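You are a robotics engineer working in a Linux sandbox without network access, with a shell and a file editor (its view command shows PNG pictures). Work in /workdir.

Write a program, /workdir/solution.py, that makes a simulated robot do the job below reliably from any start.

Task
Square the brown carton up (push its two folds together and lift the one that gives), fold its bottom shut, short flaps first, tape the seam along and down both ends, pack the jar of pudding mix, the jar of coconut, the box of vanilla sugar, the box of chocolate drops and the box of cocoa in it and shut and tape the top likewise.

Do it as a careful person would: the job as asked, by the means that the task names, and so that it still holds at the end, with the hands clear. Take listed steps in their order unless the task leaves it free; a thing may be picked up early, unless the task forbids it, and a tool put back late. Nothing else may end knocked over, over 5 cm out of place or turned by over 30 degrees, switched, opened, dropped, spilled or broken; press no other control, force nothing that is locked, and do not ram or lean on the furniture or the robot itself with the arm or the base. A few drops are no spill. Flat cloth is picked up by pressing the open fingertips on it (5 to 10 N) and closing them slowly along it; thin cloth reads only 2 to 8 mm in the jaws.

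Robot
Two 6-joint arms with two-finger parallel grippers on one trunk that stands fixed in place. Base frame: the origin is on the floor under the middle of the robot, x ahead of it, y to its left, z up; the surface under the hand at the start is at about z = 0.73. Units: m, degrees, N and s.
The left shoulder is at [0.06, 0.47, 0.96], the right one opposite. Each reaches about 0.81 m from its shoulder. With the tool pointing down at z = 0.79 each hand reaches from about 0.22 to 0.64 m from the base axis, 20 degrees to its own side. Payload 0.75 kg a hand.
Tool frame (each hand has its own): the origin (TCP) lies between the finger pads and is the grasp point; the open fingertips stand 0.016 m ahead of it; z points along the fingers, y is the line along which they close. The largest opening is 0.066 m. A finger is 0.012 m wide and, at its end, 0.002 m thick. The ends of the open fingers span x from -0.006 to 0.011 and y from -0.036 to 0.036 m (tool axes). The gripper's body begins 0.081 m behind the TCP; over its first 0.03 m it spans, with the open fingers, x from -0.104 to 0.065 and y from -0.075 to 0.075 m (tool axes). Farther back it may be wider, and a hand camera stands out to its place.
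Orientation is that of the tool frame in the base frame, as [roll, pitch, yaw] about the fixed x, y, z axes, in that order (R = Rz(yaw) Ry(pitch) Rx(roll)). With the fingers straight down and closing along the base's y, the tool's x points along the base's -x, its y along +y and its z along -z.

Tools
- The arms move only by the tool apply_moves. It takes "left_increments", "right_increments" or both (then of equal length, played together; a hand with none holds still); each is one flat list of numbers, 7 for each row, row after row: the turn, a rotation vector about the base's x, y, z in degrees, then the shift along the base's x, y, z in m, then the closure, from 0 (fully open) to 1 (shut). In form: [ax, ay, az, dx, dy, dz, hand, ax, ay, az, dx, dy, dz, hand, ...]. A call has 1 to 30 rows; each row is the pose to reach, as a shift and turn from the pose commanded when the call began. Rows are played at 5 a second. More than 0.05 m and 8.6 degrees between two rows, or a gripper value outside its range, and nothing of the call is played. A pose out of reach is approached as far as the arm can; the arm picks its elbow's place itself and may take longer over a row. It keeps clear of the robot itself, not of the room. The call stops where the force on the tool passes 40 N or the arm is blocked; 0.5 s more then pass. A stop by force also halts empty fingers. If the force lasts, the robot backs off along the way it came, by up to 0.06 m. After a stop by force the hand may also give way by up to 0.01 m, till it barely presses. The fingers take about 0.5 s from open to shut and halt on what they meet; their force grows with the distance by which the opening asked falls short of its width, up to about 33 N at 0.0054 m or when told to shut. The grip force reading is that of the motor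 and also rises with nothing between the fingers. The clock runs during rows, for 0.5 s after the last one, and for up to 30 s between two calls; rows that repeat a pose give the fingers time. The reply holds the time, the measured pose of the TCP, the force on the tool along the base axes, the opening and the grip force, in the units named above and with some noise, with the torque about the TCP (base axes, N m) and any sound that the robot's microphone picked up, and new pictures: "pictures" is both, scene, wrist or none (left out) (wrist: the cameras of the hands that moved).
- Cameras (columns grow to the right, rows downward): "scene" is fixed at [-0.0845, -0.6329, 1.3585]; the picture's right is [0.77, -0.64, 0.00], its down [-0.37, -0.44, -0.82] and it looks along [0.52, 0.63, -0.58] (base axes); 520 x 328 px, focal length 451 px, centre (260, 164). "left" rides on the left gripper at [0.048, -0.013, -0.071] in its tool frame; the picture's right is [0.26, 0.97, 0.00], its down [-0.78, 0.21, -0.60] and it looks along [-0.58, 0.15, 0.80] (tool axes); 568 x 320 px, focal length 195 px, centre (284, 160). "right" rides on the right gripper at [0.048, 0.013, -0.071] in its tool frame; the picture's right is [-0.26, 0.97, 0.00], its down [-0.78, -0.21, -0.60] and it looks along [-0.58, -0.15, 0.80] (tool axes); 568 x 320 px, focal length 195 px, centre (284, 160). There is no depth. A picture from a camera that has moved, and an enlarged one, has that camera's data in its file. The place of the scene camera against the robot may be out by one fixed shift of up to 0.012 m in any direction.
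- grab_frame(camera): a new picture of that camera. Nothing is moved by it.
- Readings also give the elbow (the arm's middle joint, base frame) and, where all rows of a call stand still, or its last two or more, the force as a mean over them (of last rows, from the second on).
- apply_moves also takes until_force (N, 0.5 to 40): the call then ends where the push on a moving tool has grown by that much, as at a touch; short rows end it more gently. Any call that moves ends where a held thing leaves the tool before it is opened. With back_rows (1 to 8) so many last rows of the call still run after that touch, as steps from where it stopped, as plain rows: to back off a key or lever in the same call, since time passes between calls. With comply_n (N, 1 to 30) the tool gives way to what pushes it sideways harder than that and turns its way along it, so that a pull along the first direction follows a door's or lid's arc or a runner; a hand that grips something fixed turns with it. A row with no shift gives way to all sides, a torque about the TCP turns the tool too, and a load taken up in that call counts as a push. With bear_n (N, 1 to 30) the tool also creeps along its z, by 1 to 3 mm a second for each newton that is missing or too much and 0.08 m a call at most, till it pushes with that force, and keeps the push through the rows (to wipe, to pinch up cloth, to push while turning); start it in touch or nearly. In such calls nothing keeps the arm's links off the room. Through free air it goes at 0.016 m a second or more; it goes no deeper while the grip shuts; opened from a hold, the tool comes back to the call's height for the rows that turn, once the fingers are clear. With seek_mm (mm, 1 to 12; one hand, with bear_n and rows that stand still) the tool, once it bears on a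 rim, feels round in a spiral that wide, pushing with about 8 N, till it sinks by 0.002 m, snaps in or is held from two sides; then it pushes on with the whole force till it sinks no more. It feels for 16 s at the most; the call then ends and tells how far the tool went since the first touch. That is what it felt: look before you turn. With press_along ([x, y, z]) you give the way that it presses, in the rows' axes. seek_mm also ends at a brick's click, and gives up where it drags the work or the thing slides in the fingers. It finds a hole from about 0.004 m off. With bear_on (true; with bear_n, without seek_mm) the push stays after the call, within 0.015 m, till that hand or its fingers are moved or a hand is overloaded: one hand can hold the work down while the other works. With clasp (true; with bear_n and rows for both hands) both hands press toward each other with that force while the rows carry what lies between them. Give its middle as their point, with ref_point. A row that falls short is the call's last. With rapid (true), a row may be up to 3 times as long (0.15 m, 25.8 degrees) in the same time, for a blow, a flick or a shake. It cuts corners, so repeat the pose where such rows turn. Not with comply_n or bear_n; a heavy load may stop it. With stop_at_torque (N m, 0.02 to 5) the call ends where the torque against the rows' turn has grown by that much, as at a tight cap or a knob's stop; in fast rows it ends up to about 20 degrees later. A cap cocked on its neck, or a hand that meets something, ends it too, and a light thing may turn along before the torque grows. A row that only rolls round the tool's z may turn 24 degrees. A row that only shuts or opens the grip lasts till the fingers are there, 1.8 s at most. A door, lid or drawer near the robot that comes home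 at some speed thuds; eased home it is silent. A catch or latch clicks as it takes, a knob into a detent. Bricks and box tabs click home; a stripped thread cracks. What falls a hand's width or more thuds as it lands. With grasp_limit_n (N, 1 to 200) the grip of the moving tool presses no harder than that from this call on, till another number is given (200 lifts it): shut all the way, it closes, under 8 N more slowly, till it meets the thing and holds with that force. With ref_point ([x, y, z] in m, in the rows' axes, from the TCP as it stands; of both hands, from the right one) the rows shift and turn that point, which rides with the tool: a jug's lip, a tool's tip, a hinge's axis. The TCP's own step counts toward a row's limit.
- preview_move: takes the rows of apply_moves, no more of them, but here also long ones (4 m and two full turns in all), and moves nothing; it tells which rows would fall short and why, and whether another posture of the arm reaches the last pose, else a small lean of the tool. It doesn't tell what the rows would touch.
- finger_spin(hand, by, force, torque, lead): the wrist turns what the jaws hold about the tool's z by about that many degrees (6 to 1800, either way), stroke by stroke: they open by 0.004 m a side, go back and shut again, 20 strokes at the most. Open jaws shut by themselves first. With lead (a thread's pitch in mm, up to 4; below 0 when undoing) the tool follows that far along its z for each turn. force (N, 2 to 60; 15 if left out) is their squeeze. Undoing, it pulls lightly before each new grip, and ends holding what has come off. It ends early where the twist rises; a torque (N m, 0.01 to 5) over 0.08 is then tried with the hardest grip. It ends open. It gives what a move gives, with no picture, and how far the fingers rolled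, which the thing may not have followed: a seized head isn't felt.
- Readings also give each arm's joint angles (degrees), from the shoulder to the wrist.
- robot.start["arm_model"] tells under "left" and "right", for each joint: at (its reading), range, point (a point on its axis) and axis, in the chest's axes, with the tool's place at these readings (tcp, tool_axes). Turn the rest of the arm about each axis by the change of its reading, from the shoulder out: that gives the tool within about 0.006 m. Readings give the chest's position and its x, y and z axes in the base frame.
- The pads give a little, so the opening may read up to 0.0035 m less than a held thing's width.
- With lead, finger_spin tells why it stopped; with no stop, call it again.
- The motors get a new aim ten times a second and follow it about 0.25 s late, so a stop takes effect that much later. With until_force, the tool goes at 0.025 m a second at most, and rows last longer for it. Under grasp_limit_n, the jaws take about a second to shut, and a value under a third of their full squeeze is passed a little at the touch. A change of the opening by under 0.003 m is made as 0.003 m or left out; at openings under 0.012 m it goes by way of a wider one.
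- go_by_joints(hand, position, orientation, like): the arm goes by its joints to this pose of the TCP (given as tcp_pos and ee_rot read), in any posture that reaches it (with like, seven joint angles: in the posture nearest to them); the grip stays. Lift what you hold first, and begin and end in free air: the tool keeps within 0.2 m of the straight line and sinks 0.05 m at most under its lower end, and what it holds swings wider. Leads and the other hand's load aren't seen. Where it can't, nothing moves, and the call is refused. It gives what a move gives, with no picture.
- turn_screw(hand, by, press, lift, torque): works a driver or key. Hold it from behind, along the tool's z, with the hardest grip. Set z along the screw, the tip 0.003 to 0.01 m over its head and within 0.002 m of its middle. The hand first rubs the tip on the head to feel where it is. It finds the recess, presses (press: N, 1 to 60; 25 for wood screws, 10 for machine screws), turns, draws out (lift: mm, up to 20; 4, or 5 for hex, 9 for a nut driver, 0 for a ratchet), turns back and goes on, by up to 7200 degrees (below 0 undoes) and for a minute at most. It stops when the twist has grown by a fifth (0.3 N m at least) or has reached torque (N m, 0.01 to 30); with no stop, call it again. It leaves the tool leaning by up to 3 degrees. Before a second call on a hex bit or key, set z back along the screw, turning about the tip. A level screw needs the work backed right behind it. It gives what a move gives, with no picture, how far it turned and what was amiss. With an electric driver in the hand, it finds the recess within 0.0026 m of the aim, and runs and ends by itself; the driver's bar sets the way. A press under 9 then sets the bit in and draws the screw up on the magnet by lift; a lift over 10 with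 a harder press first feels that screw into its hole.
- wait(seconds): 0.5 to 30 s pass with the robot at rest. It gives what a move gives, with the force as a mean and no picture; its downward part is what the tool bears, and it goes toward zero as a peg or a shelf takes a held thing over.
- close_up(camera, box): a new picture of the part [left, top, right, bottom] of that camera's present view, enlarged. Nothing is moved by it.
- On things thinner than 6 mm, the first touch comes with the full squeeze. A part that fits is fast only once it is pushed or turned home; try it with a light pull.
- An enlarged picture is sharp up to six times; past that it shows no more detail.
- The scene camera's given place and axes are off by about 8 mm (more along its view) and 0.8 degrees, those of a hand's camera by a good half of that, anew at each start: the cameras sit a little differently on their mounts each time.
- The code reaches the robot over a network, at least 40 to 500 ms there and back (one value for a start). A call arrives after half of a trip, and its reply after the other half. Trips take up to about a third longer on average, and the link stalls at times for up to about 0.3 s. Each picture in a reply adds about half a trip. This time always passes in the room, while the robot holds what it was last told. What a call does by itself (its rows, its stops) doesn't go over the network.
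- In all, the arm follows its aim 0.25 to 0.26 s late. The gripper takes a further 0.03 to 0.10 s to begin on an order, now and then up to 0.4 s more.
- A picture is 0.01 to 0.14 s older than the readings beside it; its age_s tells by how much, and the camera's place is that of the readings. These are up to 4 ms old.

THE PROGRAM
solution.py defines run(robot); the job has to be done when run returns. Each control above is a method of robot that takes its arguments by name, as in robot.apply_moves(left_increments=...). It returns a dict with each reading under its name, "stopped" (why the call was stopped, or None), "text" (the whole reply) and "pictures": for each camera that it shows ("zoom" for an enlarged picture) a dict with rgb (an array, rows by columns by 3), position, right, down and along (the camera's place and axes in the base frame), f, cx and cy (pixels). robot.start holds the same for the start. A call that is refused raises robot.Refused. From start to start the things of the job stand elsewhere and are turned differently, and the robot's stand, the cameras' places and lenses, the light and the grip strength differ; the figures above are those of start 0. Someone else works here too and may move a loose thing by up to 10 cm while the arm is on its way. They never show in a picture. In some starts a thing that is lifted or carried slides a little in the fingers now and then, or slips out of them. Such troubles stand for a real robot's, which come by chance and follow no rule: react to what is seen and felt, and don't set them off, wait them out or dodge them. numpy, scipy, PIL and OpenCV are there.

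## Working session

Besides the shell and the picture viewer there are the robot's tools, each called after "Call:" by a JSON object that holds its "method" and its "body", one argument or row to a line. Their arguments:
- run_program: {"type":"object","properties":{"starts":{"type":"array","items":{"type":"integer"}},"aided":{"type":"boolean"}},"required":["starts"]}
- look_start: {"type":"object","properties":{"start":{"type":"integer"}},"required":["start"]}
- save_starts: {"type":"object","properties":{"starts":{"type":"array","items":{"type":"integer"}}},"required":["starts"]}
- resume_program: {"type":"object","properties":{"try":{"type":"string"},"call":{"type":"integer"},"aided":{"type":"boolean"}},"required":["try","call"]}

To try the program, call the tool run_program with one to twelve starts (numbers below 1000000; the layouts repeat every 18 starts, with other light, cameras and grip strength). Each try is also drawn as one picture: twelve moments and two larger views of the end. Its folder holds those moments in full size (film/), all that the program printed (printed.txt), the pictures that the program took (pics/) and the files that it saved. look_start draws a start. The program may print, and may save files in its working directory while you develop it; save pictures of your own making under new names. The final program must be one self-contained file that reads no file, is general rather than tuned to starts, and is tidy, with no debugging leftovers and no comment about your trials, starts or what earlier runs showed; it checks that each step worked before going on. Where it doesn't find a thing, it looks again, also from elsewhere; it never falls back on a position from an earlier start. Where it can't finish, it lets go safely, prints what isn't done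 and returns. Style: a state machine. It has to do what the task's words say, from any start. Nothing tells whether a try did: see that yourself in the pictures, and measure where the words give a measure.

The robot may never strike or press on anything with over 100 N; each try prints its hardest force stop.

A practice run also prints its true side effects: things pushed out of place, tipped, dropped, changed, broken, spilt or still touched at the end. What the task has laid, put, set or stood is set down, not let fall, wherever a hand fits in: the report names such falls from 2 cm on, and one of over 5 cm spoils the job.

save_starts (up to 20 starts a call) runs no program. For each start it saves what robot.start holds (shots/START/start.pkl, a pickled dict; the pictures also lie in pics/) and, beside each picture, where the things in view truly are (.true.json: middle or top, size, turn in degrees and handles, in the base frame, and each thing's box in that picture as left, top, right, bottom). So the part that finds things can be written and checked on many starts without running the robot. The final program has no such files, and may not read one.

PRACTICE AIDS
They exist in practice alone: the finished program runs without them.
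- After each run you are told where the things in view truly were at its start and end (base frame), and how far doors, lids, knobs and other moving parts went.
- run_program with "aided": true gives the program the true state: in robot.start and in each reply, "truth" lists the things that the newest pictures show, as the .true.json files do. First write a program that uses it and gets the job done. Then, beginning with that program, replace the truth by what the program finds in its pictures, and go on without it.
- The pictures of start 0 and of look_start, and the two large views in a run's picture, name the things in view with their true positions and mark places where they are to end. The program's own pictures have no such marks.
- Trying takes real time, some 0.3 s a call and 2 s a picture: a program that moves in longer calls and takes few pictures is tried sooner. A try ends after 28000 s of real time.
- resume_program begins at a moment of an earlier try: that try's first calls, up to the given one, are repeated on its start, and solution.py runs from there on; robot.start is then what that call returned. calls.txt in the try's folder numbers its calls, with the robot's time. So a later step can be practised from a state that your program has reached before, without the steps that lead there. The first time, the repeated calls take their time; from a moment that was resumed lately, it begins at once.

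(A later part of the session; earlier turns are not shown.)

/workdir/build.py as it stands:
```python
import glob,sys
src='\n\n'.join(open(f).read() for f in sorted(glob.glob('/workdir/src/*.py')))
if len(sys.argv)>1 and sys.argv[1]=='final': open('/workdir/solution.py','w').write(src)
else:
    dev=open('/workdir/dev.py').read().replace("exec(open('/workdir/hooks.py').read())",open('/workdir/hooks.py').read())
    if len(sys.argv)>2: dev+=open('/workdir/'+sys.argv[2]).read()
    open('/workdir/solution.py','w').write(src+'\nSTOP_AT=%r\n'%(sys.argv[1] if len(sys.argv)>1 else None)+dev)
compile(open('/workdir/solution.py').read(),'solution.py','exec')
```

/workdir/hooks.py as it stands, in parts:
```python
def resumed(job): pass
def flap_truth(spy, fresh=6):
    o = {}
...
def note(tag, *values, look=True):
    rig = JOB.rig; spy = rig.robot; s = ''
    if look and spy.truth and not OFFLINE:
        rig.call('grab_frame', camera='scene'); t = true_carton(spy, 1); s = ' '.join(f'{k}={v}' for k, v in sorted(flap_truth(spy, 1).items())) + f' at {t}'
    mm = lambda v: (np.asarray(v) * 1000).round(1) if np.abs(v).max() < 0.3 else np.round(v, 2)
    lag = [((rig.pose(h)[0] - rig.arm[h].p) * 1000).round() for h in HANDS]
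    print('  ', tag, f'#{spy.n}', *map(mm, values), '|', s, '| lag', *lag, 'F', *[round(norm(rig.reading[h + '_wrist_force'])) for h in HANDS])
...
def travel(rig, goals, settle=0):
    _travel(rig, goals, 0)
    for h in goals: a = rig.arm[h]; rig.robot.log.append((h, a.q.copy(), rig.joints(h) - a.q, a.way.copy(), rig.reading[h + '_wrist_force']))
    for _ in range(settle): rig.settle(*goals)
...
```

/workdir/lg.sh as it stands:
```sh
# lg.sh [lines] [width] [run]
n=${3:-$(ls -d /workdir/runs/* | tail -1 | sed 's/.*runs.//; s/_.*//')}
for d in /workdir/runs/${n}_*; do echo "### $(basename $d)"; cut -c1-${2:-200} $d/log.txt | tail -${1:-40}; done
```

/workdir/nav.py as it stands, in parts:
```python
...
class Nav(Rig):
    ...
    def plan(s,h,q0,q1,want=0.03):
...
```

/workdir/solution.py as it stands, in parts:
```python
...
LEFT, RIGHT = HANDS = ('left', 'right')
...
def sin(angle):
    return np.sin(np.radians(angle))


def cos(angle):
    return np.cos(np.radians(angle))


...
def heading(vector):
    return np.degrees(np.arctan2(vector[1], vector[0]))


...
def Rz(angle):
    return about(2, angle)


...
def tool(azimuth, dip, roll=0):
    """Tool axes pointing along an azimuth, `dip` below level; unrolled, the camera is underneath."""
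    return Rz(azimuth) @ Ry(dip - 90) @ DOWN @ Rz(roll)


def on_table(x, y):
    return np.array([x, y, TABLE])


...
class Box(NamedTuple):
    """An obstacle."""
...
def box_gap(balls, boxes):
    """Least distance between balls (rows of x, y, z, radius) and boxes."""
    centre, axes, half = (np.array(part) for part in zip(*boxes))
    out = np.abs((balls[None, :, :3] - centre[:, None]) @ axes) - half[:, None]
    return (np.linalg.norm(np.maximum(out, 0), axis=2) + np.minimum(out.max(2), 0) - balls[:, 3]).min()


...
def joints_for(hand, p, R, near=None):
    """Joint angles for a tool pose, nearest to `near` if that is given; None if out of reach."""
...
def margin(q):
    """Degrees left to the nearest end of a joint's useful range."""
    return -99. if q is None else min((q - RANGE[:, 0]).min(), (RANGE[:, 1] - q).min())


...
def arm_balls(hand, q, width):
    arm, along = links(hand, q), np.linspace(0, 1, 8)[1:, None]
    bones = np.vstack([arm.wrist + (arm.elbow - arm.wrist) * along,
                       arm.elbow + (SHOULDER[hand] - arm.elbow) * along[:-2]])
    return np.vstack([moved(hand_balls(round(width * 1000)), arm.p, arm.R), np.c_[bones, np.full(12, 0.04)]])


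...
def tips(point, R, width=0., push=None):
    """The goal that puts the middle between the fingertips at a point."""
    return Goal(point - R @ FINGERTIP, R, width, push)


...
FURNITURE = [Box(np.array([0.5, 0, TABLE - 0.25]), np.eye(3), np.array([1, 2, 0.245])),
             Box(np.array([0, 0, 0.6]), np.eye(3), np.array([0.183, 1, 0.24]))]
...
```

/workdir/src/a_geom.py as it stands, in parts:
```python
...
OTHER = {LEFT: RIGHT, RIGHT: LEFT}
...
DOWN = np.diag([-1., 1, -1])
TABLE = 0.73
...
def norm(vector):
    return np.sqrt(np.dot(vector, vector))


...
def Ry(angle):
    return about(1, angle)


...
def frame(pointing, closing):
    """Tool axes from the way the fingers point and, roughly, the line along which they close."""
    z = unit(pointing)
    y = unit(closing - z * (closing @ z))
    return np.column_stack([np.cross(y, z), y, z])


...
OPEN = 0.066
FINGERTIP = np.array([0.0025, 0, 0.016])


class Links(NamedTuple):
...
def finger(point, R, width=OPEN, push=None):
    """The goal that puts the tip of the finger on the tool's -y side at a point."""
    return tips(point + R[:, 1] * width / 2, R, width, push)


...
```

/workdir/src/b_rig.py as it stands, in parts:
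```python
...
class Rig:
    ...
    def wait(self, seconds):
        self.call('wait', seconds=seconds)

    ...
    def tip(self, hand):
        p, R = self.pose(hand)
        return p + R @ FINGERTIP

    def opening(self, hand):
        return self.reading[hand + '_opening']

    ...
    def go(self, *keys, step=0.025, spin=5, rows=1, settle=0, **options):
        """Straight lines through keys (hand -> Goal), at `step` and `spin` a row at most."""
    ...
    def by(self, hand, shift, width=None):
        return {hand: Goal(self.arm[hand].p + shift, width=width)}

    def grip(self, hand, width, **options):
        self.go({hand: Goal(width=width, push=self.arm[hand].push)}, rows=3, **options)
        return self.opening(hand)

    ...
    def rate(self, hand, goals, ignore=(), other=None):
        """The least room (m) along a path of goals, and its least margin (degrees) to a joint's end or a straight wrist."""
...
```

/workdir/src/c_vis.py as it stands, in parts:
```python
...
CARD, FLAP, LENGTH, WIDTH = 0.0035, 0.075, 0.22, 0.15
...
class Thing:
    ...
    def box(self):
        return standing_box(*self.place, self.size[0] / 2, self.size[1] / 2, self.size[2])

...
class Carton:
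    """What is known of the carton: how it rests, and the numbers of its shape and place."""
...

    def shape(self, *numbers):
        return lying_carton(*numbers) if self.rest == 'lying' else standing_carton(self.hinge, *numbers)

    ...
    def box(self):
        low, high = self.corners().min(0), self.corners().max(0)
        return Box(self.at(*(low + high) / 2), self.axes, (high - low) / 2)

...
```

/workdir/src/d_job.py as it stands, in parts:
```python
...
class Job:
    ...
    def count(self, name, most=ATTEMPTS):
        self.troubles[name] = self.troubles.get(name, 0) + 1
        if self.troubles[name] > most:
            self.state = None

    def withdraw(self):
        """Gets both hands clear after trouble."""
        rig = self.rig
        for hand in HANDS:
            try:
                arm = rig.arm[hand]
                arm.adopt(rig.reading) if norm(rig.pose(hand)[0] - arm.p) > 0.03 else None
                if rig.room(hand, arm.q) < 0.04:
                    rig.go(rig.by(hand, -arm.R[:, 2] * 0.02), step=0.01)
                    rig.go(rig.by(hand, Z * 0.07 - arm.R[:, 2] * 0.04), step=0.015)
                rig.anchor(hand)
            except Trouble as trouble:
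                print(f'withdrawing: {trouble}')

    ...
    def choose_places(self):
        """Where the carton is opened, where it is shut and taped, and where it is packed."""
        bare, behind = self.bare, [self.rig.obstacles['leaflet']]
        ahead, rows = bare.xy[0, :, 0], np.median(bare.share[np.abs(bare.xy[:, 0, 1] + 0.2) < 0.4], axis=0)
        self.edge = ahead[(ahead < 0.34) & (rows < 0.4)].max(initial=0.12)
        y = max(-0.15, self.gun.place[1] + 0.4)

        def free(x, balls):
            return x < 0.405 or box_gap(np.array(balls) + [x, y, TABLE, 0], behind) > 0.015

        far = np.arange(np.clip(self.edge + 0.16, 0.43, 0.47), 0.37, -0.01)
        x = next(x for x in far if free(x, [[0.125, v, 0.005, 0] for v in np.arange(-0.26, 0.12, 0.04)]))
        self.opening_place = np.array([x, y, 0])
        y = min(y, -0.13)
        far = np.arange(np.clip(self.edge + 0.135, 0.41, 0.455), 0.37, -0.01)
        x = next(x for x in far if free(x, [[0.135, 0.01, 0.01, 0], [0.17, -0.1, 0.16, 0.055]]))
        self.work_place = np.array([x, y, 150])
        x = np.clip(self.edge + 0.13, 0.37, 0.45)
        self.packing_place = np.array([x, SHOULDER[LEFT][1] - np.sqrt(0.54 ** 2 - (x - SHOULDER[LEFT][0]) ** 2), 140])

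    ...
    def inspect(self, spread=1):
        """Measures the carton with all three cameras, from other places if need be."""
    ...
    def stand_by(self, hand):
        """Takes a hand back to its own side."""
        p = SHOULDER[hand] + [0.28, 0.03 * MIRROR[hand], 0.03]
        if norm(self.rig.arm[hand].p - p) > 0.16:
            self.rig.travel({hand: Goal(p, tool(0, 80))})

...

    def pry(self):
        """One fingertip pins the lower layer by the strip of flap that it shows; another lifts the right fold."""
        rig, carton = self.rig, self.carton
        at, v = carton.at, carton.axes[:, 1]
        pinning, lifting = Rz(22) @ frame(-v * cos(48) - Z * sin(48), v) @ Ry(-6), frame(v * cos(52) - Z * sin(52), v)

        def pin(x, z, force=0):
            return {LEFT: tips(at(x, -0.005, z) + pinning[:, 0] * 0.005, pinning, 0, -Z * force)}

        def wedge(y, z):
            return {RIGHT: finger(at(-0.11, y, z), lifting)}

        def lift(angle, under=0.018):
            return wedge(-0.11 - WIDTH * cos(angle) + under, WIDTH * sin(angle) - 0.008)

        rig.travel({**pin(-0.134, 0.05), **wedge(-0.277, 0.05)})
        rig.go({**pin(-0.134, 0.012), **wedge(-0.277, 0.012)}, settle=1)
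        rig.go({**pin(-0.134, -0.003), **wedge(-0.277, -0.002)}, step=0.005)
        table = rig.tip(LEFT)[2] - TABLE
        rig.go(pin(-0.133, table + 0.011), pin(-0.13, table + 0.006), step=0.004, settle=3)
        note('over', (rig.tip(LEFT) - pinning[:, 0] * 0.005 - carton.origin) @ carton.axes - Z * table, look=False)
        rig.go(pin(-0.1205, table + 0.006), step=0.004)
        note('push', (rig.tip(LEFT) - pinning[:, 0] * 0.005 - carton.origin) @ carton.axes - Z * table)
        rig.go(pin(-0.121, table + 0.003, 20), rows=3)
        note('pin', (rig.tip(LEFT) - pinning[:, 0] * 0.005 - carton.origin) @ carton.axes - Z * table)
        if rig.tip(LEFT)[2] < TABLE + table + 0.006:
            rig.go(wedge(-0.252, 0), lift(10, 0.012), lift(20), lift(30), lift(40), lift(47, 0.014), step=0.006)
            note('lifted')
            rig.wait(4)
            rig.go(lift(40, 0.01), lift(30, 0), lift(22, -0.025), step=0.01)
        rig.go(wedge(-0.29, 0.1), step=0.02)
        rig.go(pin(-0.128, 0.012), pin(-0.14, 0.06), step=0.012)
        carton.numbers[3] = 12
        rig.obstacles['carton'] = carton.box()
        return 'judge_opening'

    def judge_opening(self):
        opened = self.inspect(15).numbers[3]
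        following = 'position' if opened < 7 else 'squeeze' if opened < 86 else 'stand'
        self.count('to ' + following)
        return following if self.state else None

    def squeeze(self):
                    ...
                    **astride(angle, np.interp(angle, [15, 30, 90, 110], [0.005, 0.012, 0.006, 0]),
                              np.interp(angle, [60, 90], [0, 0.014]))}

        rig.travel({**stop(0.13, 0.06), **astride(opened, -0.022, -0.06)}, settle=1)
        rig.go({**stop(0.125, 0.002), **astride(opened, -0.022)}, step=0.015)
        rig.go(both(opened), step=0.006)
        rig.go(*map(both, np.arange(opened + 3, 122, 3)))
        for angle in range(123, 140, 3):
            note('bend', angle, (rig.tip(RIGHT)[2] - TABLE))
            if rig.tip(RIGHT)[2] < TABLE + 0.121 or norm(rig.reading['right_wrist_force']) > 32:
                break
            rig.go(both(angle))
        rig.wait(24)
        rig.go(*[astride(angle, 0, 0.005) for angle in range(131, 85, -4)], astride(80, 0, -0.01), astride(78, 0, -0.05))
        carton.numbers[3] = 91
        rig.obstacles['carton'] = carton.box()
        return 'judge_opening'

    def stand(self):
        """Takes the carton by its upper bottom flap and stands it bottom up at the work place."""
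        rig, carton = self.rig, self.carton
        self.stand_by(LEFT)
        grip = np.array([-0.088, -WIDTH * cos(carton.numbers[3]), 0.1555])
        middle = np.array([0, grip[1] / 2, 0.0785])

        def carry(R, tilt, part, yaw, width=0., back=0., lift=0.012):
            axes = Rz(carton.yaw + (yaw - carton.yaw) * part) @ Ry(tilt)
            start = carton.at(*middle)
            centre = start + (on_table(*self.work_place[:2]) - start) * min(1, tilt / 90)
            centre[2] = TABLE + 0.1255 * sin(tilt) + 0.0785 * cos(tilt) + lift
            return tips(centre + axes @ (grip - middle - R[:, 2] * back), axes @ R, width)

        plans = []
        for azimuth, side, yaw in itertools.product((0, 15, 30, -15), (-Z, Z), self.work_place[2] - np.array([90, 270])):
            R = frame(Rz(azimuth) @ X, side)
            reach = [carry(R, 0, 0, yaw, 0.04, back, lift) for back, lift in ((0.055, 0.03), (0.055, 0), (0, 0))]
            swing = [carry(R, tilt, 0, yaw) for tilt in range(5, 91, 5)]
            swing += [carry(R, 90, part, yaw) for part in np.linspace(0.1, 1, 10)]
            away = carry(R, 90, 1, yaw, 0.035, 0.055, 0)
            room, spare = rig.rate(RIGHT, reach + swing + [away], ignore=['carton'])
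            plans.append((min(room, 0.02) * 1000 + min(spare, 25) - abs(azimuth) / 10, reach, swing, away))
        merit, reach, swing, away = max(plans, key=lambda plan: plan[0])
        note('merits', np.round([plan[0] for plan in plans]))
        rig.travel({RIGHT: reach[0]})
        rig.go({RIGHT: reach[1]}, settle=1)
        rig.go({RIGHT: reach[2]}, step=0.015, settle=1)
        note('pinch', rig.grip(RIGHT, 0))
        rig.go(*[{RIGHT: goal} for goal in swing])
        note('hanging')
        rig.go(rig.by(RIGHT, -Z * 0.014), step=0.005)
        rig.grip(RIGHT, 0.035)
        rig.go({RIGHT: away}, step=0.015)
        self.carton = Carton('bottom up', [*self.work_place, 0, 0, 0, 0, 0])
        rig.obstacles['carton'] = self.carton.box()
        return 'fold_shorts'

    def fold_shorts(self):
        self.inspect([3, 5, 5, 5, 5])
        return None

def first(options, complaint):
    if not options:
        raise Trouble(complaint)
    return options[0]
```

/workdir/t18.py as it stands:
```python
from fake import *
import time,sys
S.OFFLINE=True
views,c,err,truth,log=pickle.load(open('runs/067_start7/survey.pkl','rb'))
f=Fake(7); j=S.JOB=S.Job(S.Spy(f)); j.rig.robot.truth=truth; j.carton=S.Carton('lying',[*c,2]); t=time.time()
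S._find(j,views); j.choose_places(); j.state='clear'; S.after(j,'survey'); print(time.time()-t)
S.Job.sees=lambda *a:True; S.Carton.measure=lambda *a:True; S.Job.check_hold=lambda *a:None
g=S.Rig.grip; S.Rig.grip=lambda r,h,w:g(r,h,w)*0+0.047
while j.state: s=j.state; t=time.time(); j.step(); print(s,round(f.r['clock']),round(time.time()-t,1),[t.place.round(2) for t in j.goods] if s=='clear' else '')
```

```bash
cd /workdir; cat > t31.py <<'E'
# shorts: orientation search
from solution import *
import sys
def flaps(S,al,H):
    G=Rz(al); return [Box(S+G@[0,s*0.0768,H+0.0375],G,np.array([0.111,0.002,0.0375])) for s in (1,-1)]+[Box(S+G@[0,s*0.0768,H/2],G,np.array([0.113,0.002,H/2])) for s in (1,-1)]+[Box(S+G@[s*0.112,0,H/2-0.002],G,np.array([0.002,0.078,H/2-0.002])) for s in (1,-1)]
for al,y in ((95,-0.1),(110,-0.1),(120,-0.1),(110,-0.04)):
 for hand,sg in ((RIGHT,-1),(LEFT,1)):
  res=[]
  for az,dip,roll in itertools.product(range(-30,31,10),range(45,70,5),range(-180,180,15)):
    worst=[9,99,9]
    for x,H,end in ((0.38,0.176,130),(0.455,0.176,130),(0.38,0.103,112),(0.455,0.103,112)):
        S=on_table(x,y); t,n,_=Rz(al).T; e=sg*t; q=None
        for f in (-25,45,90,end):
            d=-e*sin(f)+Z*cos(f); m=e*cos(f)+Z*sin(f);  R=tool(heading(-e)+az,dip-np.interp(f,[0,130],[12,0]),roll)
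            g=tips(S+e*0.11+Z*(H-0.0035)+d*0.052+m*0.005,R); q=joints_for(hand,g.p,g.R,q)
            if margin(q)<0: worst=[-1,-1,-1]; break
            b=arm_balls(hand,q,0); 
            worst[0]=min(worst[0],box_gap(b[4:],flaps(S,al,H))); worst[1]=min(worst[1],margin(q),abs(q[4]),q[2]-25); 
            worst[2]=min(worst[2],box_gap(b,FURNITURE))
        if worst[1]<0: break
    res.append((round(min(worst[0],0.02)*1000+min(worst[1],25)/2+min(worst[2],0.02)*1000),az,dip,roll,np.round(worst,3),None if q is None else q.round()))
  for r in sorted(res,key=lambda r:-r[0])[:4]: print(al,y,hand,*r)
E
time python t31.py
```

```text
95 -0.1 right 40 -10 65 135 [ 0.008 34.479  0.088] [28. 31. 96. 33. 43. 56.]
95 -0.1 right 40 0 65 120 [ 0.007 36.476  0.088] [27. 34. 91. 33. 50. 32.]
95 -0.1 right 40 10 65 -135 [ 0.008 34.462  0.088] [ 27.  36.  87.  32.  56. 129.]
95 -0.1 right 39 0 65 -135 [ 0.006 30.887  0.088] [ 28.  33.  92.  33.  49. 137.]
95 -0.1 left 37 10 60 -135 [ 0.006 21.983  0.088] [48. 48. 65. 22. 40. 94.]
95 -0.1 left 37 10 65 -135 [ 0.008 19.499  0.088] [ 49.  51.  59.  16.  48. 100.]
95 -0.1 left 36 0 65 -120 [ 0.007 16.986  0.088] [47. 53. 54. 20. 54. 73.]
95 -0.1 left 36 10 60 45 [ 0.005 21.922  0.087] [ 48.  48.  65.  21.  40. -85.]
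110 -0.1 right 40 -10 65 135 [ 0.008 32.77   0.088] [27. 37. 84. 32. 55. 44.]
110 -0.1 right 40 0 65 -120 [ 0.007 28.184  0.088] [ 26.  39.  80.  31.  61. 141.]
110 -0.1 right 40 0 65 120 [ 0.007 29.801  0.088] [26. 40. 78. 30. 62. 22.]
110 -0.1 right 40 10 65 -135 [ 0.008 27.359  0.088] [ 26.  43.  74.  29.  68. 119.]
110 -0.1 left 37 0 65 -120 [ 0.007 19.738  0.088] [51. 48. 63. 12. 44. 94.]
110 -0.1 left 37 0 65 -45 [ 0.007 20.13   0.088] [51. 49. 62. 12. 45. 19.]
110 -0.1 left 37 0 65 45 [ 0.007 19.861  0.088] [ 51.  48.  63.  12.  44. -70.]
110 -0.1 left 36 -10 60 -45 [ 0.005 22.167  0.087] [49. 48. 65. 24. 42. -1.]
120 -0.1 right 40 -10 65 135 [ 0.008 27.956  0.088] [26. 42. 75. 30. 63. 37.]
120 -0.1 right 40 0 65 -120 [ 0.007 24.584  0.088] [ 26.  45.  70.  28.  70. 135.]
120 -0.1 right 39 0 65 45 [ 0.007 23.939  0.088] [ 27.  45.  69.  28.  70. -59.]
120 -0.1 right 39 0 65 120 [ 0.007 23.571  0.088] [26. 45. 68. 28. 71. 16.]
120 -0.1 left 35 0 65 -120 [ 0.007 15.695  0.086] [ 54.  47.  66.   4.  41. 111.]
120 -0.1 left 35 0 65 -45 [ 0.007 16.229  0.086] [54. 47. 65.  4. 42. 36.]
120 -0.1 left 35 0 65 45 [ 0.007 16.254  0.085] [ 54.  47.  65.   4.  42. -53.]
120 -0.1 left 35 0 65 120 [ 0.007 15.727  0.06 ] [  54.   47.   66.    4.   41. -128.]
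110 -0.04 right 40 -10 65 135 [ 0.008 27.521  0.088] [33. 42. 74. 30. 56. 52.]
110 -0.04 right 39 0 65 -135 [ 0.006 24.988  0.088] [ 32.  45.  69.  29.  63. 134.]
110 -0.04 right 39 0 65 45 [ 0.007 24.288  0.088] [ 32.  46.  68.  29.  64. -45.]
110 -0.04 right 39 0 65 120 [ 0.007 24.205  0.088] [32. 46. 68. 29. 64. 30.]
110 -0.04 left 37 -10 60 -45 [ 0.005 25.759  0.087] [ 44.  40.  81.  31.  37. -13.]
110 -0.04 left 37 0 65 -120 [ 0.007 19.139  0.088] [46. 39. 80. 17. 37. 85.]
110 -0.04 left 36 -10 60 45 [ 0.003 25.371  0.087] [  44.   39.   82.   31.   36. -102.]
110 -0.04 left 36 -10 65 -135 [ 0.004 27.026  0.088] [45. 41. 77. 23. 42. 85.]
real	0m28.917s
user	0m28.688s
sys	0m0.111s
```

```bash
cd /workdir; python - <<'E'
s=open('src/d_job.py').read()
a=s.index("    def pry(self):"); b=s.index("    def judge_opening(self):")
s=s[:a]+'''    def pry(self):
        """One fingertip pins the lower layer by the strip of flap that it shows; another lifts the right fold."""
        rig, carton = self.rig, self.carton
        at, v = carton.at, carton.axes[:, 1]
        lifting = frame(v * cos(52) - Z * sin(52), v)

        def pin(x, z, force=0):
            return {LEFT: tips(at(x, -0.005, z) + pinning[:, 0] * 0.005, pinning, 0, -Z * force)}

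        def wedge(y, z):
            return {RIGHT: finger(at(-0.11, y, z), lifting)}

        def lift(angle, under=0.018):
            return wedge(-0.11 - WIDTH * cos(angle) + under, WIDTH * sin(angle) - 0.008)

        for dip, lean, most in ((48, 6, 47), (52, 7, 46), (56, 8, 44)):
            pinning = Rz(22) @ frame(-v * cos(dip) - Z * sin(dip), v) @ Ry(-lean)
            if rig.rate(LEFT, [pin(-0.134, z)[LEFT] for z in (0.05, 0)])[1] > 10:
                break
        rig.travel({**pin(-0.134, 0.05), **wedge(-0.277, 0.05)})
        rig.go({**pin(-0.134, 0.012), **wedge(-0.277, 0.012)}, settle=1)
        rig.go({**pin(-0.134, -0.003), **wedge(-0.277, -0.002)}, step=0.005)
        table, ground = rig.tip(LEFT)[2] - TABLE, (rig.tip(RIGHT) - lifting[:, 1] * OPEN / 2)[2] - TABLE
        rig.go(pin(-0.133, table + 0.011), pin(-0.13, table + 0.006), step=0.004, settle=3)
        note('over', (rig.tip(LEFT) - pinning[:, 0] * 0.005 - carton.origin) @ carton.axes - Z * table, ground, look=False)
        rig.go(pin(-0.1205, table + 0.006), step=0.004)
        rig.go(pin(-0.121, table + 0.003, 20), rows=3)
        note('pin', (rig.tip(LEFT) - pinning[:, 0] * 0.005 - carton.origin) @ carton.axes - Z * table)
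        if rig.tip(LEFT)[2] < TABLE + table + 0.006:
            rig.go(wedge(-0.252, ground), lift(10, 0.012), lift(20), lift(30), lift(40), lift(most, 0.014), step=0.006)
            note('lifted')
            rig.wait(4)
            rig.go(lift(40, 0.01), lift(30, 0), lift(22, -0.025), step=0.01)
        rig.go(wedge(-0.29, 0.1), step=0.02)
        rig.go(pin(-0.128, 0.012), pin(-0.14, 0.06), step=0.012)
        carton.numbers[3] = 12
        rig.obstacles['carton'] = carton.box()
        return 'judge_opening'

'''+s[b:]
s=s.replace("            note('bend', angle, (rig.tip(RIGHT)[2] - TABLE))\n","")
a=s.index("    def stand(self):"); b=s.index("def first(options")
s=s[:a]+'''    def stand(self):
        """Takes the carton by its upper bottom flap and stands it bottom up."""
        rig, carton = self.rig, self.carton
        self.stand_by(LEFT)
        crease = np.array([-0.0505, -WIDTH * cos(carton.numbers[3]), 0.1555])
        middle, place = np.array([0, crease[1] / 2, 0.0785]), self.folding_place

        def carry(tilt, width=0., back=0., lift=0.012):
            axes = Rz(carton.yaw + (place[2] - 90 - carton.yaw) * tilt / 90) @ Ry(tilt)
            flap, start = Ry(np.interp(tilt, [0, 30, 60, 90], [18, 0, 0, bend])), carton.at(*middle)
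            centre = start + (on_table(*place[:2]) - start) * tilt / 90
            centre[2] = TABLE + 0.1255 * sin(tilt) + 0.0785 * cos(tilt) + lift
            R = flap @ frame(Rz(azimuth) @ X, side)
            return tips(centre + axes @ (crease - middle + flap @ [-0.04, 0, 0] - R[:, 2] * back), axes @ R, width)

        plans = []
        for azimuth, side, bend in itertools.product((0, 15, 30), (-Z, Z), (0, -6, -12)):
            reach = [carry(0, 0.045, 0.055, 0.03), carry(0, 0.045, 0.055, 0), carry(0, 0.045, 0, 0)]
            swing = [carry(tilt) for tilt in range(5, 91, 5)]
            away = carry(90, 0.04, 0.045, 0)
            room, spare = rig.rate(RIGHT, reach + swing + [away], ignore=['carton'])
            plans.append((min(room, 0.015) * 1000 + min(spare, 20) - azimuth / 10 + bend / 3, reach, swing, away))
        merit, reach, swing, away = max(plans, key=lambda plan: plan[0])
        note('merits', np.round([plan[0] for plan in plans]), look=False)
        rig.travel({RIGHT: reach[0]})
        rig.go({RIGHT: reach[1]}, settle=1)
        rig.go({RIGHT: reach[2]}, step=0.015)
        note('pinch', rig.grip(RIGHT, 0))
        rig.go(*[{RIGHT: goal} for goal in swing])
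        note('hanging')
        rig.go(rig.by(RIGHT, -Z * 0.014), step=0.005)
        rig.grip(RIGHT, 0.04)
        rig.go({RIGHT: away}, step=0.015)
        self.carton = Carton('bottom up', [*place, 0, 0, 0, 0, 0])
        rig.obstacles['carton'] = self.carton.box()
        return 'fold_shorts'

    # ------------------------------------------------------------ shutting an end

    def shift(self, place):
        """Takes the standing carton to a place by one of its long flaps; False if it is there already."""
        rig, carton = self.rig, self.inspect([3, 5, 5, 5, 5])
        error = place - carton.numbers[:3]
        if norm(error[:2]) < 0.018 and abs(error[2]) < 6:
            return False
        self.count(f'shift {carton.rest}', 8)

        def carry(part, lift, width=0., back=0.):
            there = Carton(carton.rest, [*(carton.numbers[:3] + error * part), *carton.numbers[3:]])
            R = there.axes @ Ry(lean) @ Rz(roll) @ DOWN
            return tips(there.on_flap(out, 0, 0.04) + Z * lift - R[:, 2] * back, R, width)

        plans = []
        for hand, out, roll, lean in itertools.product(HANDS, (Y, -Y), (0, 180), (0, 15, -15, 30, -30)):
            path = ([carry(0, 0, 0.05, 0.055), carry(0, 0, 0.05)] + [carry(part, 0.006) for part in np.linspace(0, 1, 6)]
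                    + [carry(1, -0.002), carry(1, 0, 0.045, 0.055)])
            room, spare = rig.rate(hand, path, ignore=['carton'])
            plans.append((min(room, 0.02) * 1000 + min(spare, 25) - abs(lean) / 5, hand, path))
        merit, hand, path = max(plans, key=lambda plan: plan[0])
        note('merits', np.round([plan[0] for plan in plans]), look=False)
        self.stand_by(OTHER[hand])
        rig.travel({hand: path[0]}, settle=1)
        rig.go({hand: path[1]}, step=0.015)
        note('pinch', rig.grip(hand, 0))
        rig.go(*[{hand: goal} for goal in path[2:-1]], step=0.012, spin=4)
        rig.grip(hand, 0.045)
        rig.go({hand: path[-1]}, step=0.02)
        carton.numbers[:3] = place
        rig.obstacles['carton'] = carton.box()
        return True

    def fold_shorts(self):
        """Creases both short flaps well past level, so that they spring back to just over it."""
        if self.shift(self.folding_place):
            return 'fold_shorts'
        rig, carton = self.rig, self.carton
        most = 130 if carton.rest == 'bottom up' else 112

        def press(angle, force=0, rise=0.):
            goals = {}
            for hand, out, roll in ((LEFT, X, -45), (RIGHT, -X, 45)):
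                R = tool(heading(carton.axes @ -out), np.interp(angle, [0, 130], [50, 65]), roll)
                goals[hand] = tips(carton.on_flap(out, angle, 0.052, 0.004) + Z * rise, R, 0,
                                   -force * carton.flap_axes(out, angle)[1])
            return goals

        rig.travel(press(-28, 0, 0.05))
        rig.go(press(-28), settle=1)
        rig.go(*[press(angle, np.interp(angle, [0, 25], [0, 5])) for angle in np.linspace(-20, most, 19)])
        note('creased')
        rig.wait(12)
        rig.go(*[press(angle) for angle in (most - 10, 100, 85, 70, 55)], press(40, 0, 0.04))
        note('rest')
        carton.numbers[4:6] = most * 0.6
        return 'fold_longs'

    def fold_longs(self):
        """The right hand keeps both short flaps down till the first long flap lies over them."""
        if self.shift(self.work_place):
            return 'fold_longs'
        rig, carton = self.rig, self.carton
        return None


'''+s[b:]
s=s.replace("""        self.work_place = np.array([x, y, 150])
""","""        self.folding_place, self.work_place = np.array([x, y, 105]), np.array([x, y, 150])
""")
s=s.replace("""                if rig.room(hand, arm.q) < 0.04:
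""","""                if hand not in self.holding and 0.0015 < rig.opening(hand) < 0.01:
                    rig.grip(hand, 0.04)
                if rig.room(hand, arm.q) < 0.04:
""")
open('src/d_job.py','w').write(s)
s=open('src/c_vis.py').read()
s=s.replace('''    def shape(self, *numbers):
''','''    def flap_axes(self, out, angle):
        """For the upper flap on the side `out`, folded by an angle: the way to its edge, and its outer normal."""
        out = self.axes @ out
        return Z * cos(angle) - out * sin(angle), out * cos(angle) + Z * sin(angle)

    def on_flap(self, out, angle, reach, over=0.):
        """The point of that flap `reach` from the middle of its crease, and `over` its middle plane."""
        crease = self.at(out[0] * (LENGTH + CARD) / 2, out[1] * (WIDTH + CARD) / 2, self.hinge - abs(out[0]) * CARD)
        return crease + np.dot([reach, over], self.flap_axes(out, angle))

    def shape(self, *numbers):
''')
open('src/c_vis.py','w').write(s)
s=open('hooks.py').read()
s=s.replace("def resumed(job): pass","def resumed(job):\n    if hasattr(job, 'work_place') and not hasattr(job, 'folding_place'): job.folding_place = np.r_[job.work_place[:2], 105]")
open('hooks.py','w').write(s)
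E
python build.py None; sed -i 's/S.Rig.grip=lambda r,h,w:g(r,h,w)\*0+0.047/S.Rig.grip=lambda r,h,w,**k:g(r,h,w)*0+0.047/' t18.py; sed -i 's/^while j.state: s=j.state/j.carton.numbers[3]=2\nwhile j.state: s=j.state/' t18.py; time python t18.py 2>&1 | cut -c1-220 | tail -32
```

```text
   grip #19 0.0 |  | lag [ 2. -0.  1.] [-0. -0.  0.] F 2 1
clear 41 0.6 [array([ 0.45,  0.3 , 90.05]), array([  0.63,  -0.13, 138.46]), array([0.55, 0.12, 0.15]), array([ 0.39, -0.1 , 63.17]), array([ 0.47,  0.44, 44.23])]
   grip #32 0.0 |  | lag [ 0. -1.  1.] [-0. -0.  0.] F 2 1
clear 62 0.5 [array([ 0.45,  0.3 , 90.05]), array([  0.63,  -0.13, 138.46]), array([ 0.33,  0.3 , 33.3 ]), array([ 0.39, -0.1 , 63.17]), array([ 0.47,  0.44, 44.23])]
   grip #46 0.0 |  | lag [ 1. -1.  1.] [-0. -0.  0.] F 2 1
clear 89 0.4 [array([ 0.45,  0.3 , 90.05]), array([  0.63,  -0.13, 138.46]), array([ 0.33,  0.3 , 33.3 ]), array([  0.47,   0.58, 149.85]), array([ 0.47,  0.44, 44.23])]
   grip #61 0.0 |  | lag [-4.  0.  7.] [-0. -3.  0.] F 2 1
clear 116 0.3 [array([ 0.45,  0.3 , 90.05]), array([  0.33,   0.1 , 213.02]), array([ 0.33,  0.3 , 33.3 ]), array([  0.47,   0.58, 149.85]), array([ 0.47,  0.44, 44.23])]
   grip #76 0.0 |  | lag [-1.  1. -1.] [-4. -1.  7.] F 2 1
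clear 146 0.4 [array([ 0.45,  0.3 , 90.05]), array([   0.55,    0.36, -106.36]), array([ 0.33,  0.3 , 33.3 ]), array([  0.47,   0.58, 149.85]), array([ 0.47,  0.44, 44.23])]
clear 146 0.0 [array([ 0.45,  0.3 , 90.05]), array([   0.55,    0.36, -106.36]), array([ 0.33,  0.3 , 33.3 ]), array([  0.47,   0.58, 149.85]), array([ 0.47,  0.44, 44.23])]
position 167 0.1 
position 173 0.1 
   over #105 [-130.4   -2.5    3.4] -1.6 |  | lag [-0.  2. -2.] [ 3. -0.  0.] F 2 1
   pin #107 [-124.8   17.5  -38.2] |  | lag [ -4.  21. -40.] [ 3. -0.  0.] F 2 1
   lifted #108 |  | lag [ -4.  21. -40.] [1. 2. 9.] F 2 1
pry 204 0.1 
judge_opening 210 0.0 
squeeze 254 0.1 
judge_opening 258 0.1 
   merits #129 [   22.    33.    31. -1099. -1101. -1103.    34.    32.    30. -1100. -1102. -1104. -1102. -1104. -1106.    17.    15.    13.] |  | lag [-1.  2.  8.] [-2. -1. 10.] F 2 1
   pinch #134 47.0 |  | lag [-1.  2.  8.] [3. 3. 2.] F 2 1
   hanging #136 |  | lag [-1.  2.  8.] [ 3. -0.  6.] F 2 1
stand 283 0.2 
   creased #147 |  | lag [ -4.   5. -10.] [-1. -4. -5.] F 2 1
   rest #149 |  | lag [-0.  1. 24.] [ 0. -0. 18.] F 2 1
fold_shorts 311 0.1 
   merits #153 [-1099. -1102. -1102. -1105. -1105. -1099. -1102. -1102. -1105. -1105. -1099. -1102. -1102. -1105. -1105. -1099. -1102. -1102. -1105. -1105.    45.    42.    42.    32.    39.    45.    42.    42.
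    32.    39. -1099. -1102. -1102. -1105. -1105. -1099. -1102. -1102. -1105. -1105.] |  | lag [-3.  3. 22.] [-3. -2.  9.] F 2 1
   pinch #158 47.0 |  | lag [-1.  2.  8.] [-1. -1. -3.] F 2 1
fold_longs 332 0.2 
fold_longs 337 0.1 
real	0m10.087s
user	0m9.842s
sys	0m0.169s
```

```bash
cd /workdir; python - <<'E'
s=open('src/d_job.py').read()
s=s.replace('''        rig, carton = self.rig, self.carton
        return None


''','''        rig, carton = self.rig, self.carton
        t, n, _ = carton.axes.T
        rest = 76 if carton.rest == 'bottom up' else 68
        depth = (LENGTH / 2 - FLAP * sin(rest) - 0.0308) / FINGER_TAPER

        def between(angle, width=None, rise=0., force=0):
            """The right fingers wedged between the edges of the short flaps."""
            wedged = 2 * (LENGTH / 2 - FLAP * sin(angle) - FINGER_TAPER * depth + 0.0022)
            point = carton.at(0, 0.01, carton.hinge - CARD + FLAP * cos(angle) - depth + rise)
            return {RIGHT: tips(point, carton.axes @ Rz(-90) @ DOWN, width or wedged, -Z * force)}

        def far(angle, force=0, reach=0.057, width=OPEN, against=0):
            """One left finger on the far flap; when that is down, the other one lies against the wall."""
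            push = n * against - carton.flap_axes(-Y, angle)[1] * force * np.interp(angle, [0, 25], [0, 1])
            return {LEFT: finger(carton.on_flap(-Y, angle, reach, 0.004) + t * 0.035, tool(carton.yaw + 145, 46, -28),
                                 width, push)}

        def near(angle, force=0):
            push = -carton.flap_axes(Y, angle)[1] * force * np.interp(angle, [0, 25], [0, 1])
            return {RIGHT: tips(carton.on_flap(Y, angle, 0.058, 0.004) + t * 0.02, tool(carton.yaw - 90, 50), 0, push)}

        rig.travel({**between(rest, 0.04, 0.085), **far(-28)})
        rig.go(between(rest, 0.04, 0.025), settle=1)
        rig.go(between(rest, 0.04), step=0.01, settle=1)
        rig.go(between(rest), rows=3)
        note('wedged', rig.opening(RIGHT))
        rig.go(*[between(angle, force=np.interp(angle, [rest, rest + 6], [0, 9])) for angle in range(rest + 3, 95, 3)])
        note('down', rig.opening(RIGHT))
        rig.go(*[far(angle, 9) for angle in range(-18, 71, 8)])
        note('far 70', rig.opening(RIGHT))
        rig.wait(5)
        rig.go(far(58, 6), far(46, 3), far(34), far(22), far(12))
        rig.go(between(90, 0.04), between(90, 0.04, 0.12))
        note('out')
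        rig.travel(near(-30))
        rig.go(near(-10), {**near(1), **far(22, 0, 0.047)}, step=0.01)
        rig.go(*[{**far(angle, 9, 0.047), **near(np.interp(angle, [70, 95], [6, 0]))} for angle in range(30, 101, 10)],
               far(100, 9, 0.047, 0.056))
        note('far 100', rig.opening(LEFT))
        rig.go(*[{**near(angle, 8), **far(100, 9, 0.047, 0.056, 7 * cos(angle) * min(1, angle / 20))}
                 for angle in range(5, 99, 7)])
        note('near 96')
        rig.wait(10)
        rig.go(*[{**near(angle), **far(angle, 0, 0.047)} for angle in (95, 80, 65, 50, 30)], step=0.012)
        rig.go({**rig.by(LEFT, Z * 0.07), **rig.by(RIGHT, Z * 0.07)})
        note('free')
        carton.numbers[4:] = 88, 88, 58, 58
        return None


''')
open('src/d_job.py','w').write(s)
s=open('src/a_geom.py').read()
s=s.replace("FINGERTIP = np.array([0.0025, 0, 0.016])\n","FINGERTIP = np.array([0.0025, 0, 0.016])\nFINGER_TAPER = 0.455\n")
open('src/a_geom.py','w').write(s)
E
python build.py None; time python t18.py 2>&1 | cut -c1-150 | tail -12
```

```text
   merits #153 [-1099. -1102. -1102. -1105. -1105. -1099. -1102. -1102. -1105. -1105. -1099. -1102. -1102. -1105. -1105. -1099. -1102. -1102. -1105. -
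    32.    39. -1099. -1102. -1102. -1105. -1105. -1099. -1102. -1102. -1105. -1105.] |  | lag [-3.  3. 22.] [-3. -2.  9.] F 2 1
   pinch #158 47.0 |  | lag [-1.  2.  8.] [-1. -1. -3.] F 2 1
fold_longs 332 0.2 
   wedged #169 66.0 |  | lag [-2. -2.  1.] [-1.  1.  0.] F 2 1
   down #170 61.9 |  | lag [-2. -2.  1.] [-3. -2. -9.] F 2 1
   far 70 #171 61.9 |  | lag [ -7.  -3. -11.] [-3. -2. -9.] F 2 1
   out #174 |  | lag [ 0.  3. 18.] [-2. -0. 19.] F 2 1
   far 100 #177 56.0 |  | lag [ -2.   3. -14.] [-2. -2. 10.] F 2 1
   near 96 #178 |  | lag [ -1.   4. -14.] [-5. -3. -9.] F 2 1
   free #181 |  | lag [ 2.  3. 25.] [-0. -3. 17.] F 2 1
fold_longs 384 0.4 
real	0m10.182s
user	0m10.139s
sys	0m0.192s
```

Call:
{"method": "resume_program", "body": {
  "try": "072_start3",
  "call": 174,
  "aided": true
}}

```text
start 3: the program ran to its end; ended at 515 s after 71 calls; force stops 0; side effects: none; picture: runs/074_start3/film.png
truly, at the start (base frame, m): brown carton middle [0.294, -0.153, 0.732], turned -88.0 degrees; jar of pudding mix middle [0.489, 0.02, 0.763], turned -91.0 degrees; brown carton inside top [0.25, -0.155, 0.808], turned -88.0 degrees; jar of coconut middle [0.369, 0.117, 0.763], turned -114.0 degrees; box of vanilla sugar middle [0.352, 0.02, 0.748], turned -91.0 degrees; box of chocolate drops middle [0.548, 0.14, 0.749], turned 109.0 degrees; box of cocoa middle [0.339, 0.208, 0.761], turned -154.0 degrees; brown carton back top flap middle [0.389, -0.299, 0.741], turned to 0.0 degrees (shut 90.0, open 0.0); brown carton back wall middle [0.3, -0.303, 0.741], turned to 178.0 degrees (shut 90.0, open 0.0); brown carton front top flap middle [0.383, -0.149, 0.732], turned to 0.0 degrees (shut 90.0, open 0.0); brown carton left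 top flap middle [0.378, -0.114, 0.738], turned to 0.0 degrees (shut 90.0, open 0.0); brown carton left wall middle [0.293, -0.118, 0.738], turned to 2.0 degrees (shut 90.0, open 0.0); brown carton back bottom flap middle [0.212, -0.306, 0.741], turned to 0.0 degrees (shut 90.0, open 0.0); carton leaflet middle [0.637, -0.24, 0.863], turned -91.0 degrees; brown carton front bottom flap middle [0.205, -0.157, 0.732], turned to 0.0 degrees (shut 90.0, open 0.0); brown carton left bottom flap middle [0.208, -0.121, 0.738], turned to 0.0 degrees (shut 90.0, open 0.0)
truly, at the end (base frame, m): brown carton middle [0.38, -0.222, 0.856], turned -27.0 degrees; jar of pudding mix middle [0.456, 0.546, 0.763], turned -34.0 degrees; brown carton inside top [0.414, -0.153, 0.901], turned -27.0 degrees; jar of coconut middle [0.476, 0.427, 0.763], turned -72.0 degrees; box of vanilla sugar middle [0.319, 0.308, 0.748], turned -66.0 degrees; box of chocolate drops middle [0.556, 0.352, 0.749], turned 129.0 degrees; box of cocoa middle [0.439, 0.308, 0.761], turned -135.0 degrees; brown carton back bottom flap middle [0.434, -0.111, 0.93], turned to 52.9 degrees (shut 90.0, open 0.0); brown carton front bottom flap middle [0.394, -0.195, 0.93], turned to 52.9 degrees (shut 90.0, open 0.0); brown carton left bottom flap middle [0.348, -0.12, 0.905], turned to 87.5 degrees (shut 90.0, open 0.0); brown carton back wall middle [0.448, -0.084, 0.856], turned to 89.7 degrees (shut 90.0, open 0.0); brown carton right bottom flap middle [0.48, -0.186, 0.905], turned to 87.5 degrees (shut 90.0, open 0.0); brown carton left wall middle [0.314, -0.103, 0.856], turned to 90.3 degrees (shut 90.0, open 0.0); brown carton right wall middle [0.514, -0.203, 0.856], turned to 90.3 degrees (shut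 90.0, open 0.0); brown carton back top flap middle [0.448, -0.084, 0.768], turned to -0.0 degrees (shut 90.0, open 0.0); brown carton left top flap middle [0.314, -0.103, 0.772], turned to -0.5 degrees (shut 90.0, open 0.0)
truly, parts that move: brown carton back top flap turns from 90 (shut) to 0 (open) degrees: 0 at the start, -5.2 to 5.2 on the way, -0 at the end; brown carton back wall turns from 90 (shut) to 0 (open) degrees: 178 at the start, 45 to 178 on the way, 89.7 at the end; brown carton front top flap turns from 90 (shut) to 0 (open) degrees: 0 at the start, -0.7 to 3.1 on the way, -0.2 at the end; brown carton left top flap turns from 90 (shut) to 0 (open) degrees: 0 at the start, -0.6 to 0 on the way, -0.5 at the end; brown carton left wall turns from 90 (shut) to 0 (open) degrees: 2 at the start, 2 to 135 on the way, 90.3 at the end; brown carton back bottom flap turns from 90 (shut) to 0 (open) degrees: 0 at the start, -6.8 to 90.3 on the way, 52.9 at the end; brown carton front bottom flap turns from 90 (shut) to 0 (open) degrees: 0 at the start, -4.4 to 90.3 on the way, 52.9 at the end; brown carton left bottom flap turns from 90 (shut) to 0 (open) degrees: 0 at the start, -7.7 to 132.6 on the way, 87.5 at the end
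```

```bash
cd /workdir; sh lg.sh 40 230 | grep -v merits
```

```text
### 074_start3
checkpoint distance [ 0.088 18.452] clock 358.8
== stand call 175 t 360 real 3 cpu 1
   pinch #182 3.6 | bB=-6.8 lB=-0.8 lT=-0.6 rB=0.4 rT=0.8 w=91.5 at [ 0.412 -0.155  2.481  3.121] | lag [-2.  1.  1.] [ 1. -1.  0.] F 8 10
   hanging #185 | bB=2.4 bT=2.1 lB=-0.8 lT=-0.5 rB=0.4 w=90.9 at [  0.4    -0.147 106.057   2.766] | lag [-3.  1.  1.] [ 1. -4.  4.] F 6 19
== fold_shorts call 189 t 389 real 97 cpu 1
   measured #193 True q 0.80/1 [ 0.395 -0.157] [104.9  -0.8  -1.4  -0.1  -0.7  -0.6] doubt [0.7 0.7] err [-3.2 -9.4 -1.3] bB=0.7 fT=-0.5 lB=-0.8 lT=-0.5 rB=0.4 w=90.8
   creased #198 | bB=0.7 bT=0.7 lB=132.6 lT=-0.5 rB=132.5 rT=0.7 w=90.4 at [  0.399  -0.149 106.116   0.053] | lag [-2. -1. -0.] [-2. -1. -1.] F 14 13
   rest #201 | bB=0.6 lB=80.1 lT=-0.5 rB=79.9 rT=0.7 w=90.2 at [  0.398  -0.146 105.765   0.078] | lag [  0.   1. -13.] [-1. -1. -3.] F 7 8
== fold_longs call 202 t 422 real 206 cpu 2
   measured #206 True q 0.81/1 [ 0.395 -0.155] [104.9  -0.   78.   78.   -0.9  -0.2] doubt [0.7 0.7] err [-2.6 -8.9 -0.9] bB=0.6 fT=0.4 lB=80.1 lT=-0.5 rB=79.9 w=90.2
    33.    39.    28. -1102. -1102. -1105. -1105.    26. -1102. -1102. -1105. -1105.] |  | lag [-0. -2. -8.] [-0. -1.  2.] F 7 13
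   pinch #212 2.3 | bB=0.6 fT=0.4 lB=80.0 lT=-0.5 rB=79.8 w=90.2 at [  0.397  -0.146 105.749   0.336] | lag [-2.  1.  1.] [-1.  2. -1.] F 8 5
== fold_longs call 216 t 447 real 293 cpu 2
   measured #220 True q 0.73/1 [ 0.405 -0.154] [150.2  -0.   78.   78.   -0.7   0.1] doubt [0.7 0.7] err [ -3.2 -10.2  -0.9] bB=0.6 fT=0.4 lB=80.0 lT=-0.5 rB=79.8 w=88.2
   wedged #226 60.6 | bB=0.6 fT=0.5 lB=79.5 rB=79.0 rT=0.7 w=88.6 at [  0.407  -0.144 151.567   0.08 ] | lag [-4. -1. -6.] [-0. -1. -2.] F 4 7
   down #228 60.1 | bB=0.6 fT=0.7 lB=103.3 rB=103.2 rT=0.7 w=88.6 at [  0.405  -0.146 151.586   0.115] | lag [-4. -1. -7.] [-3. -3. -9.] F 3 8
   far 70 #230 60.1 | bB=53.1 bT=-1.1 fT=1.6 lB=103.9 rB=104.4 w=87.3 at [  0.407  -0.154 153.311   0.018] | lag [ 7.  6. 12.] [  1.  -9. -12.] F 31 8
   out #234 | bB=29.7 lB=80.7 lT=-0.5 rB=88.0 w=87.7 at [  0.405  -0.15  152.346   0.061] | lag [ -2.   2. -12.] [ 1. -2. -5.] F 20 8
   far 100 #238 55.8 | bB=36.5 bT=-5.2 fB=6.6 lB=82.6 lT=-0.5 rB=88.1 w=87.9 at [  0.417  -0.161 153.475   0.07 ] | lag [23. 12. 35.] [-1. -6. -1.] F 35 5
   near 96 #240 | bB=90.3 bT=-1.0 fB=90.3 fT=-0.5 lB=90.0 rB=90.0 w=89.3 at [  0.415  -0.155 153.379   0.048] | lag [11.  5. 10.] [-1. -2.  7.] F 18 23
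   free #244 | bB=52.9 fB=52.9 lB=87.5 lT=-0.5 rB=87.5 w=90.3 at [  0.414  -0.153 153.481   0.028] | lag [  2.   2. -13.] [-0. -4. -1.] F 8 8
== END None call 245 t 515 real 532 cpu 3
```

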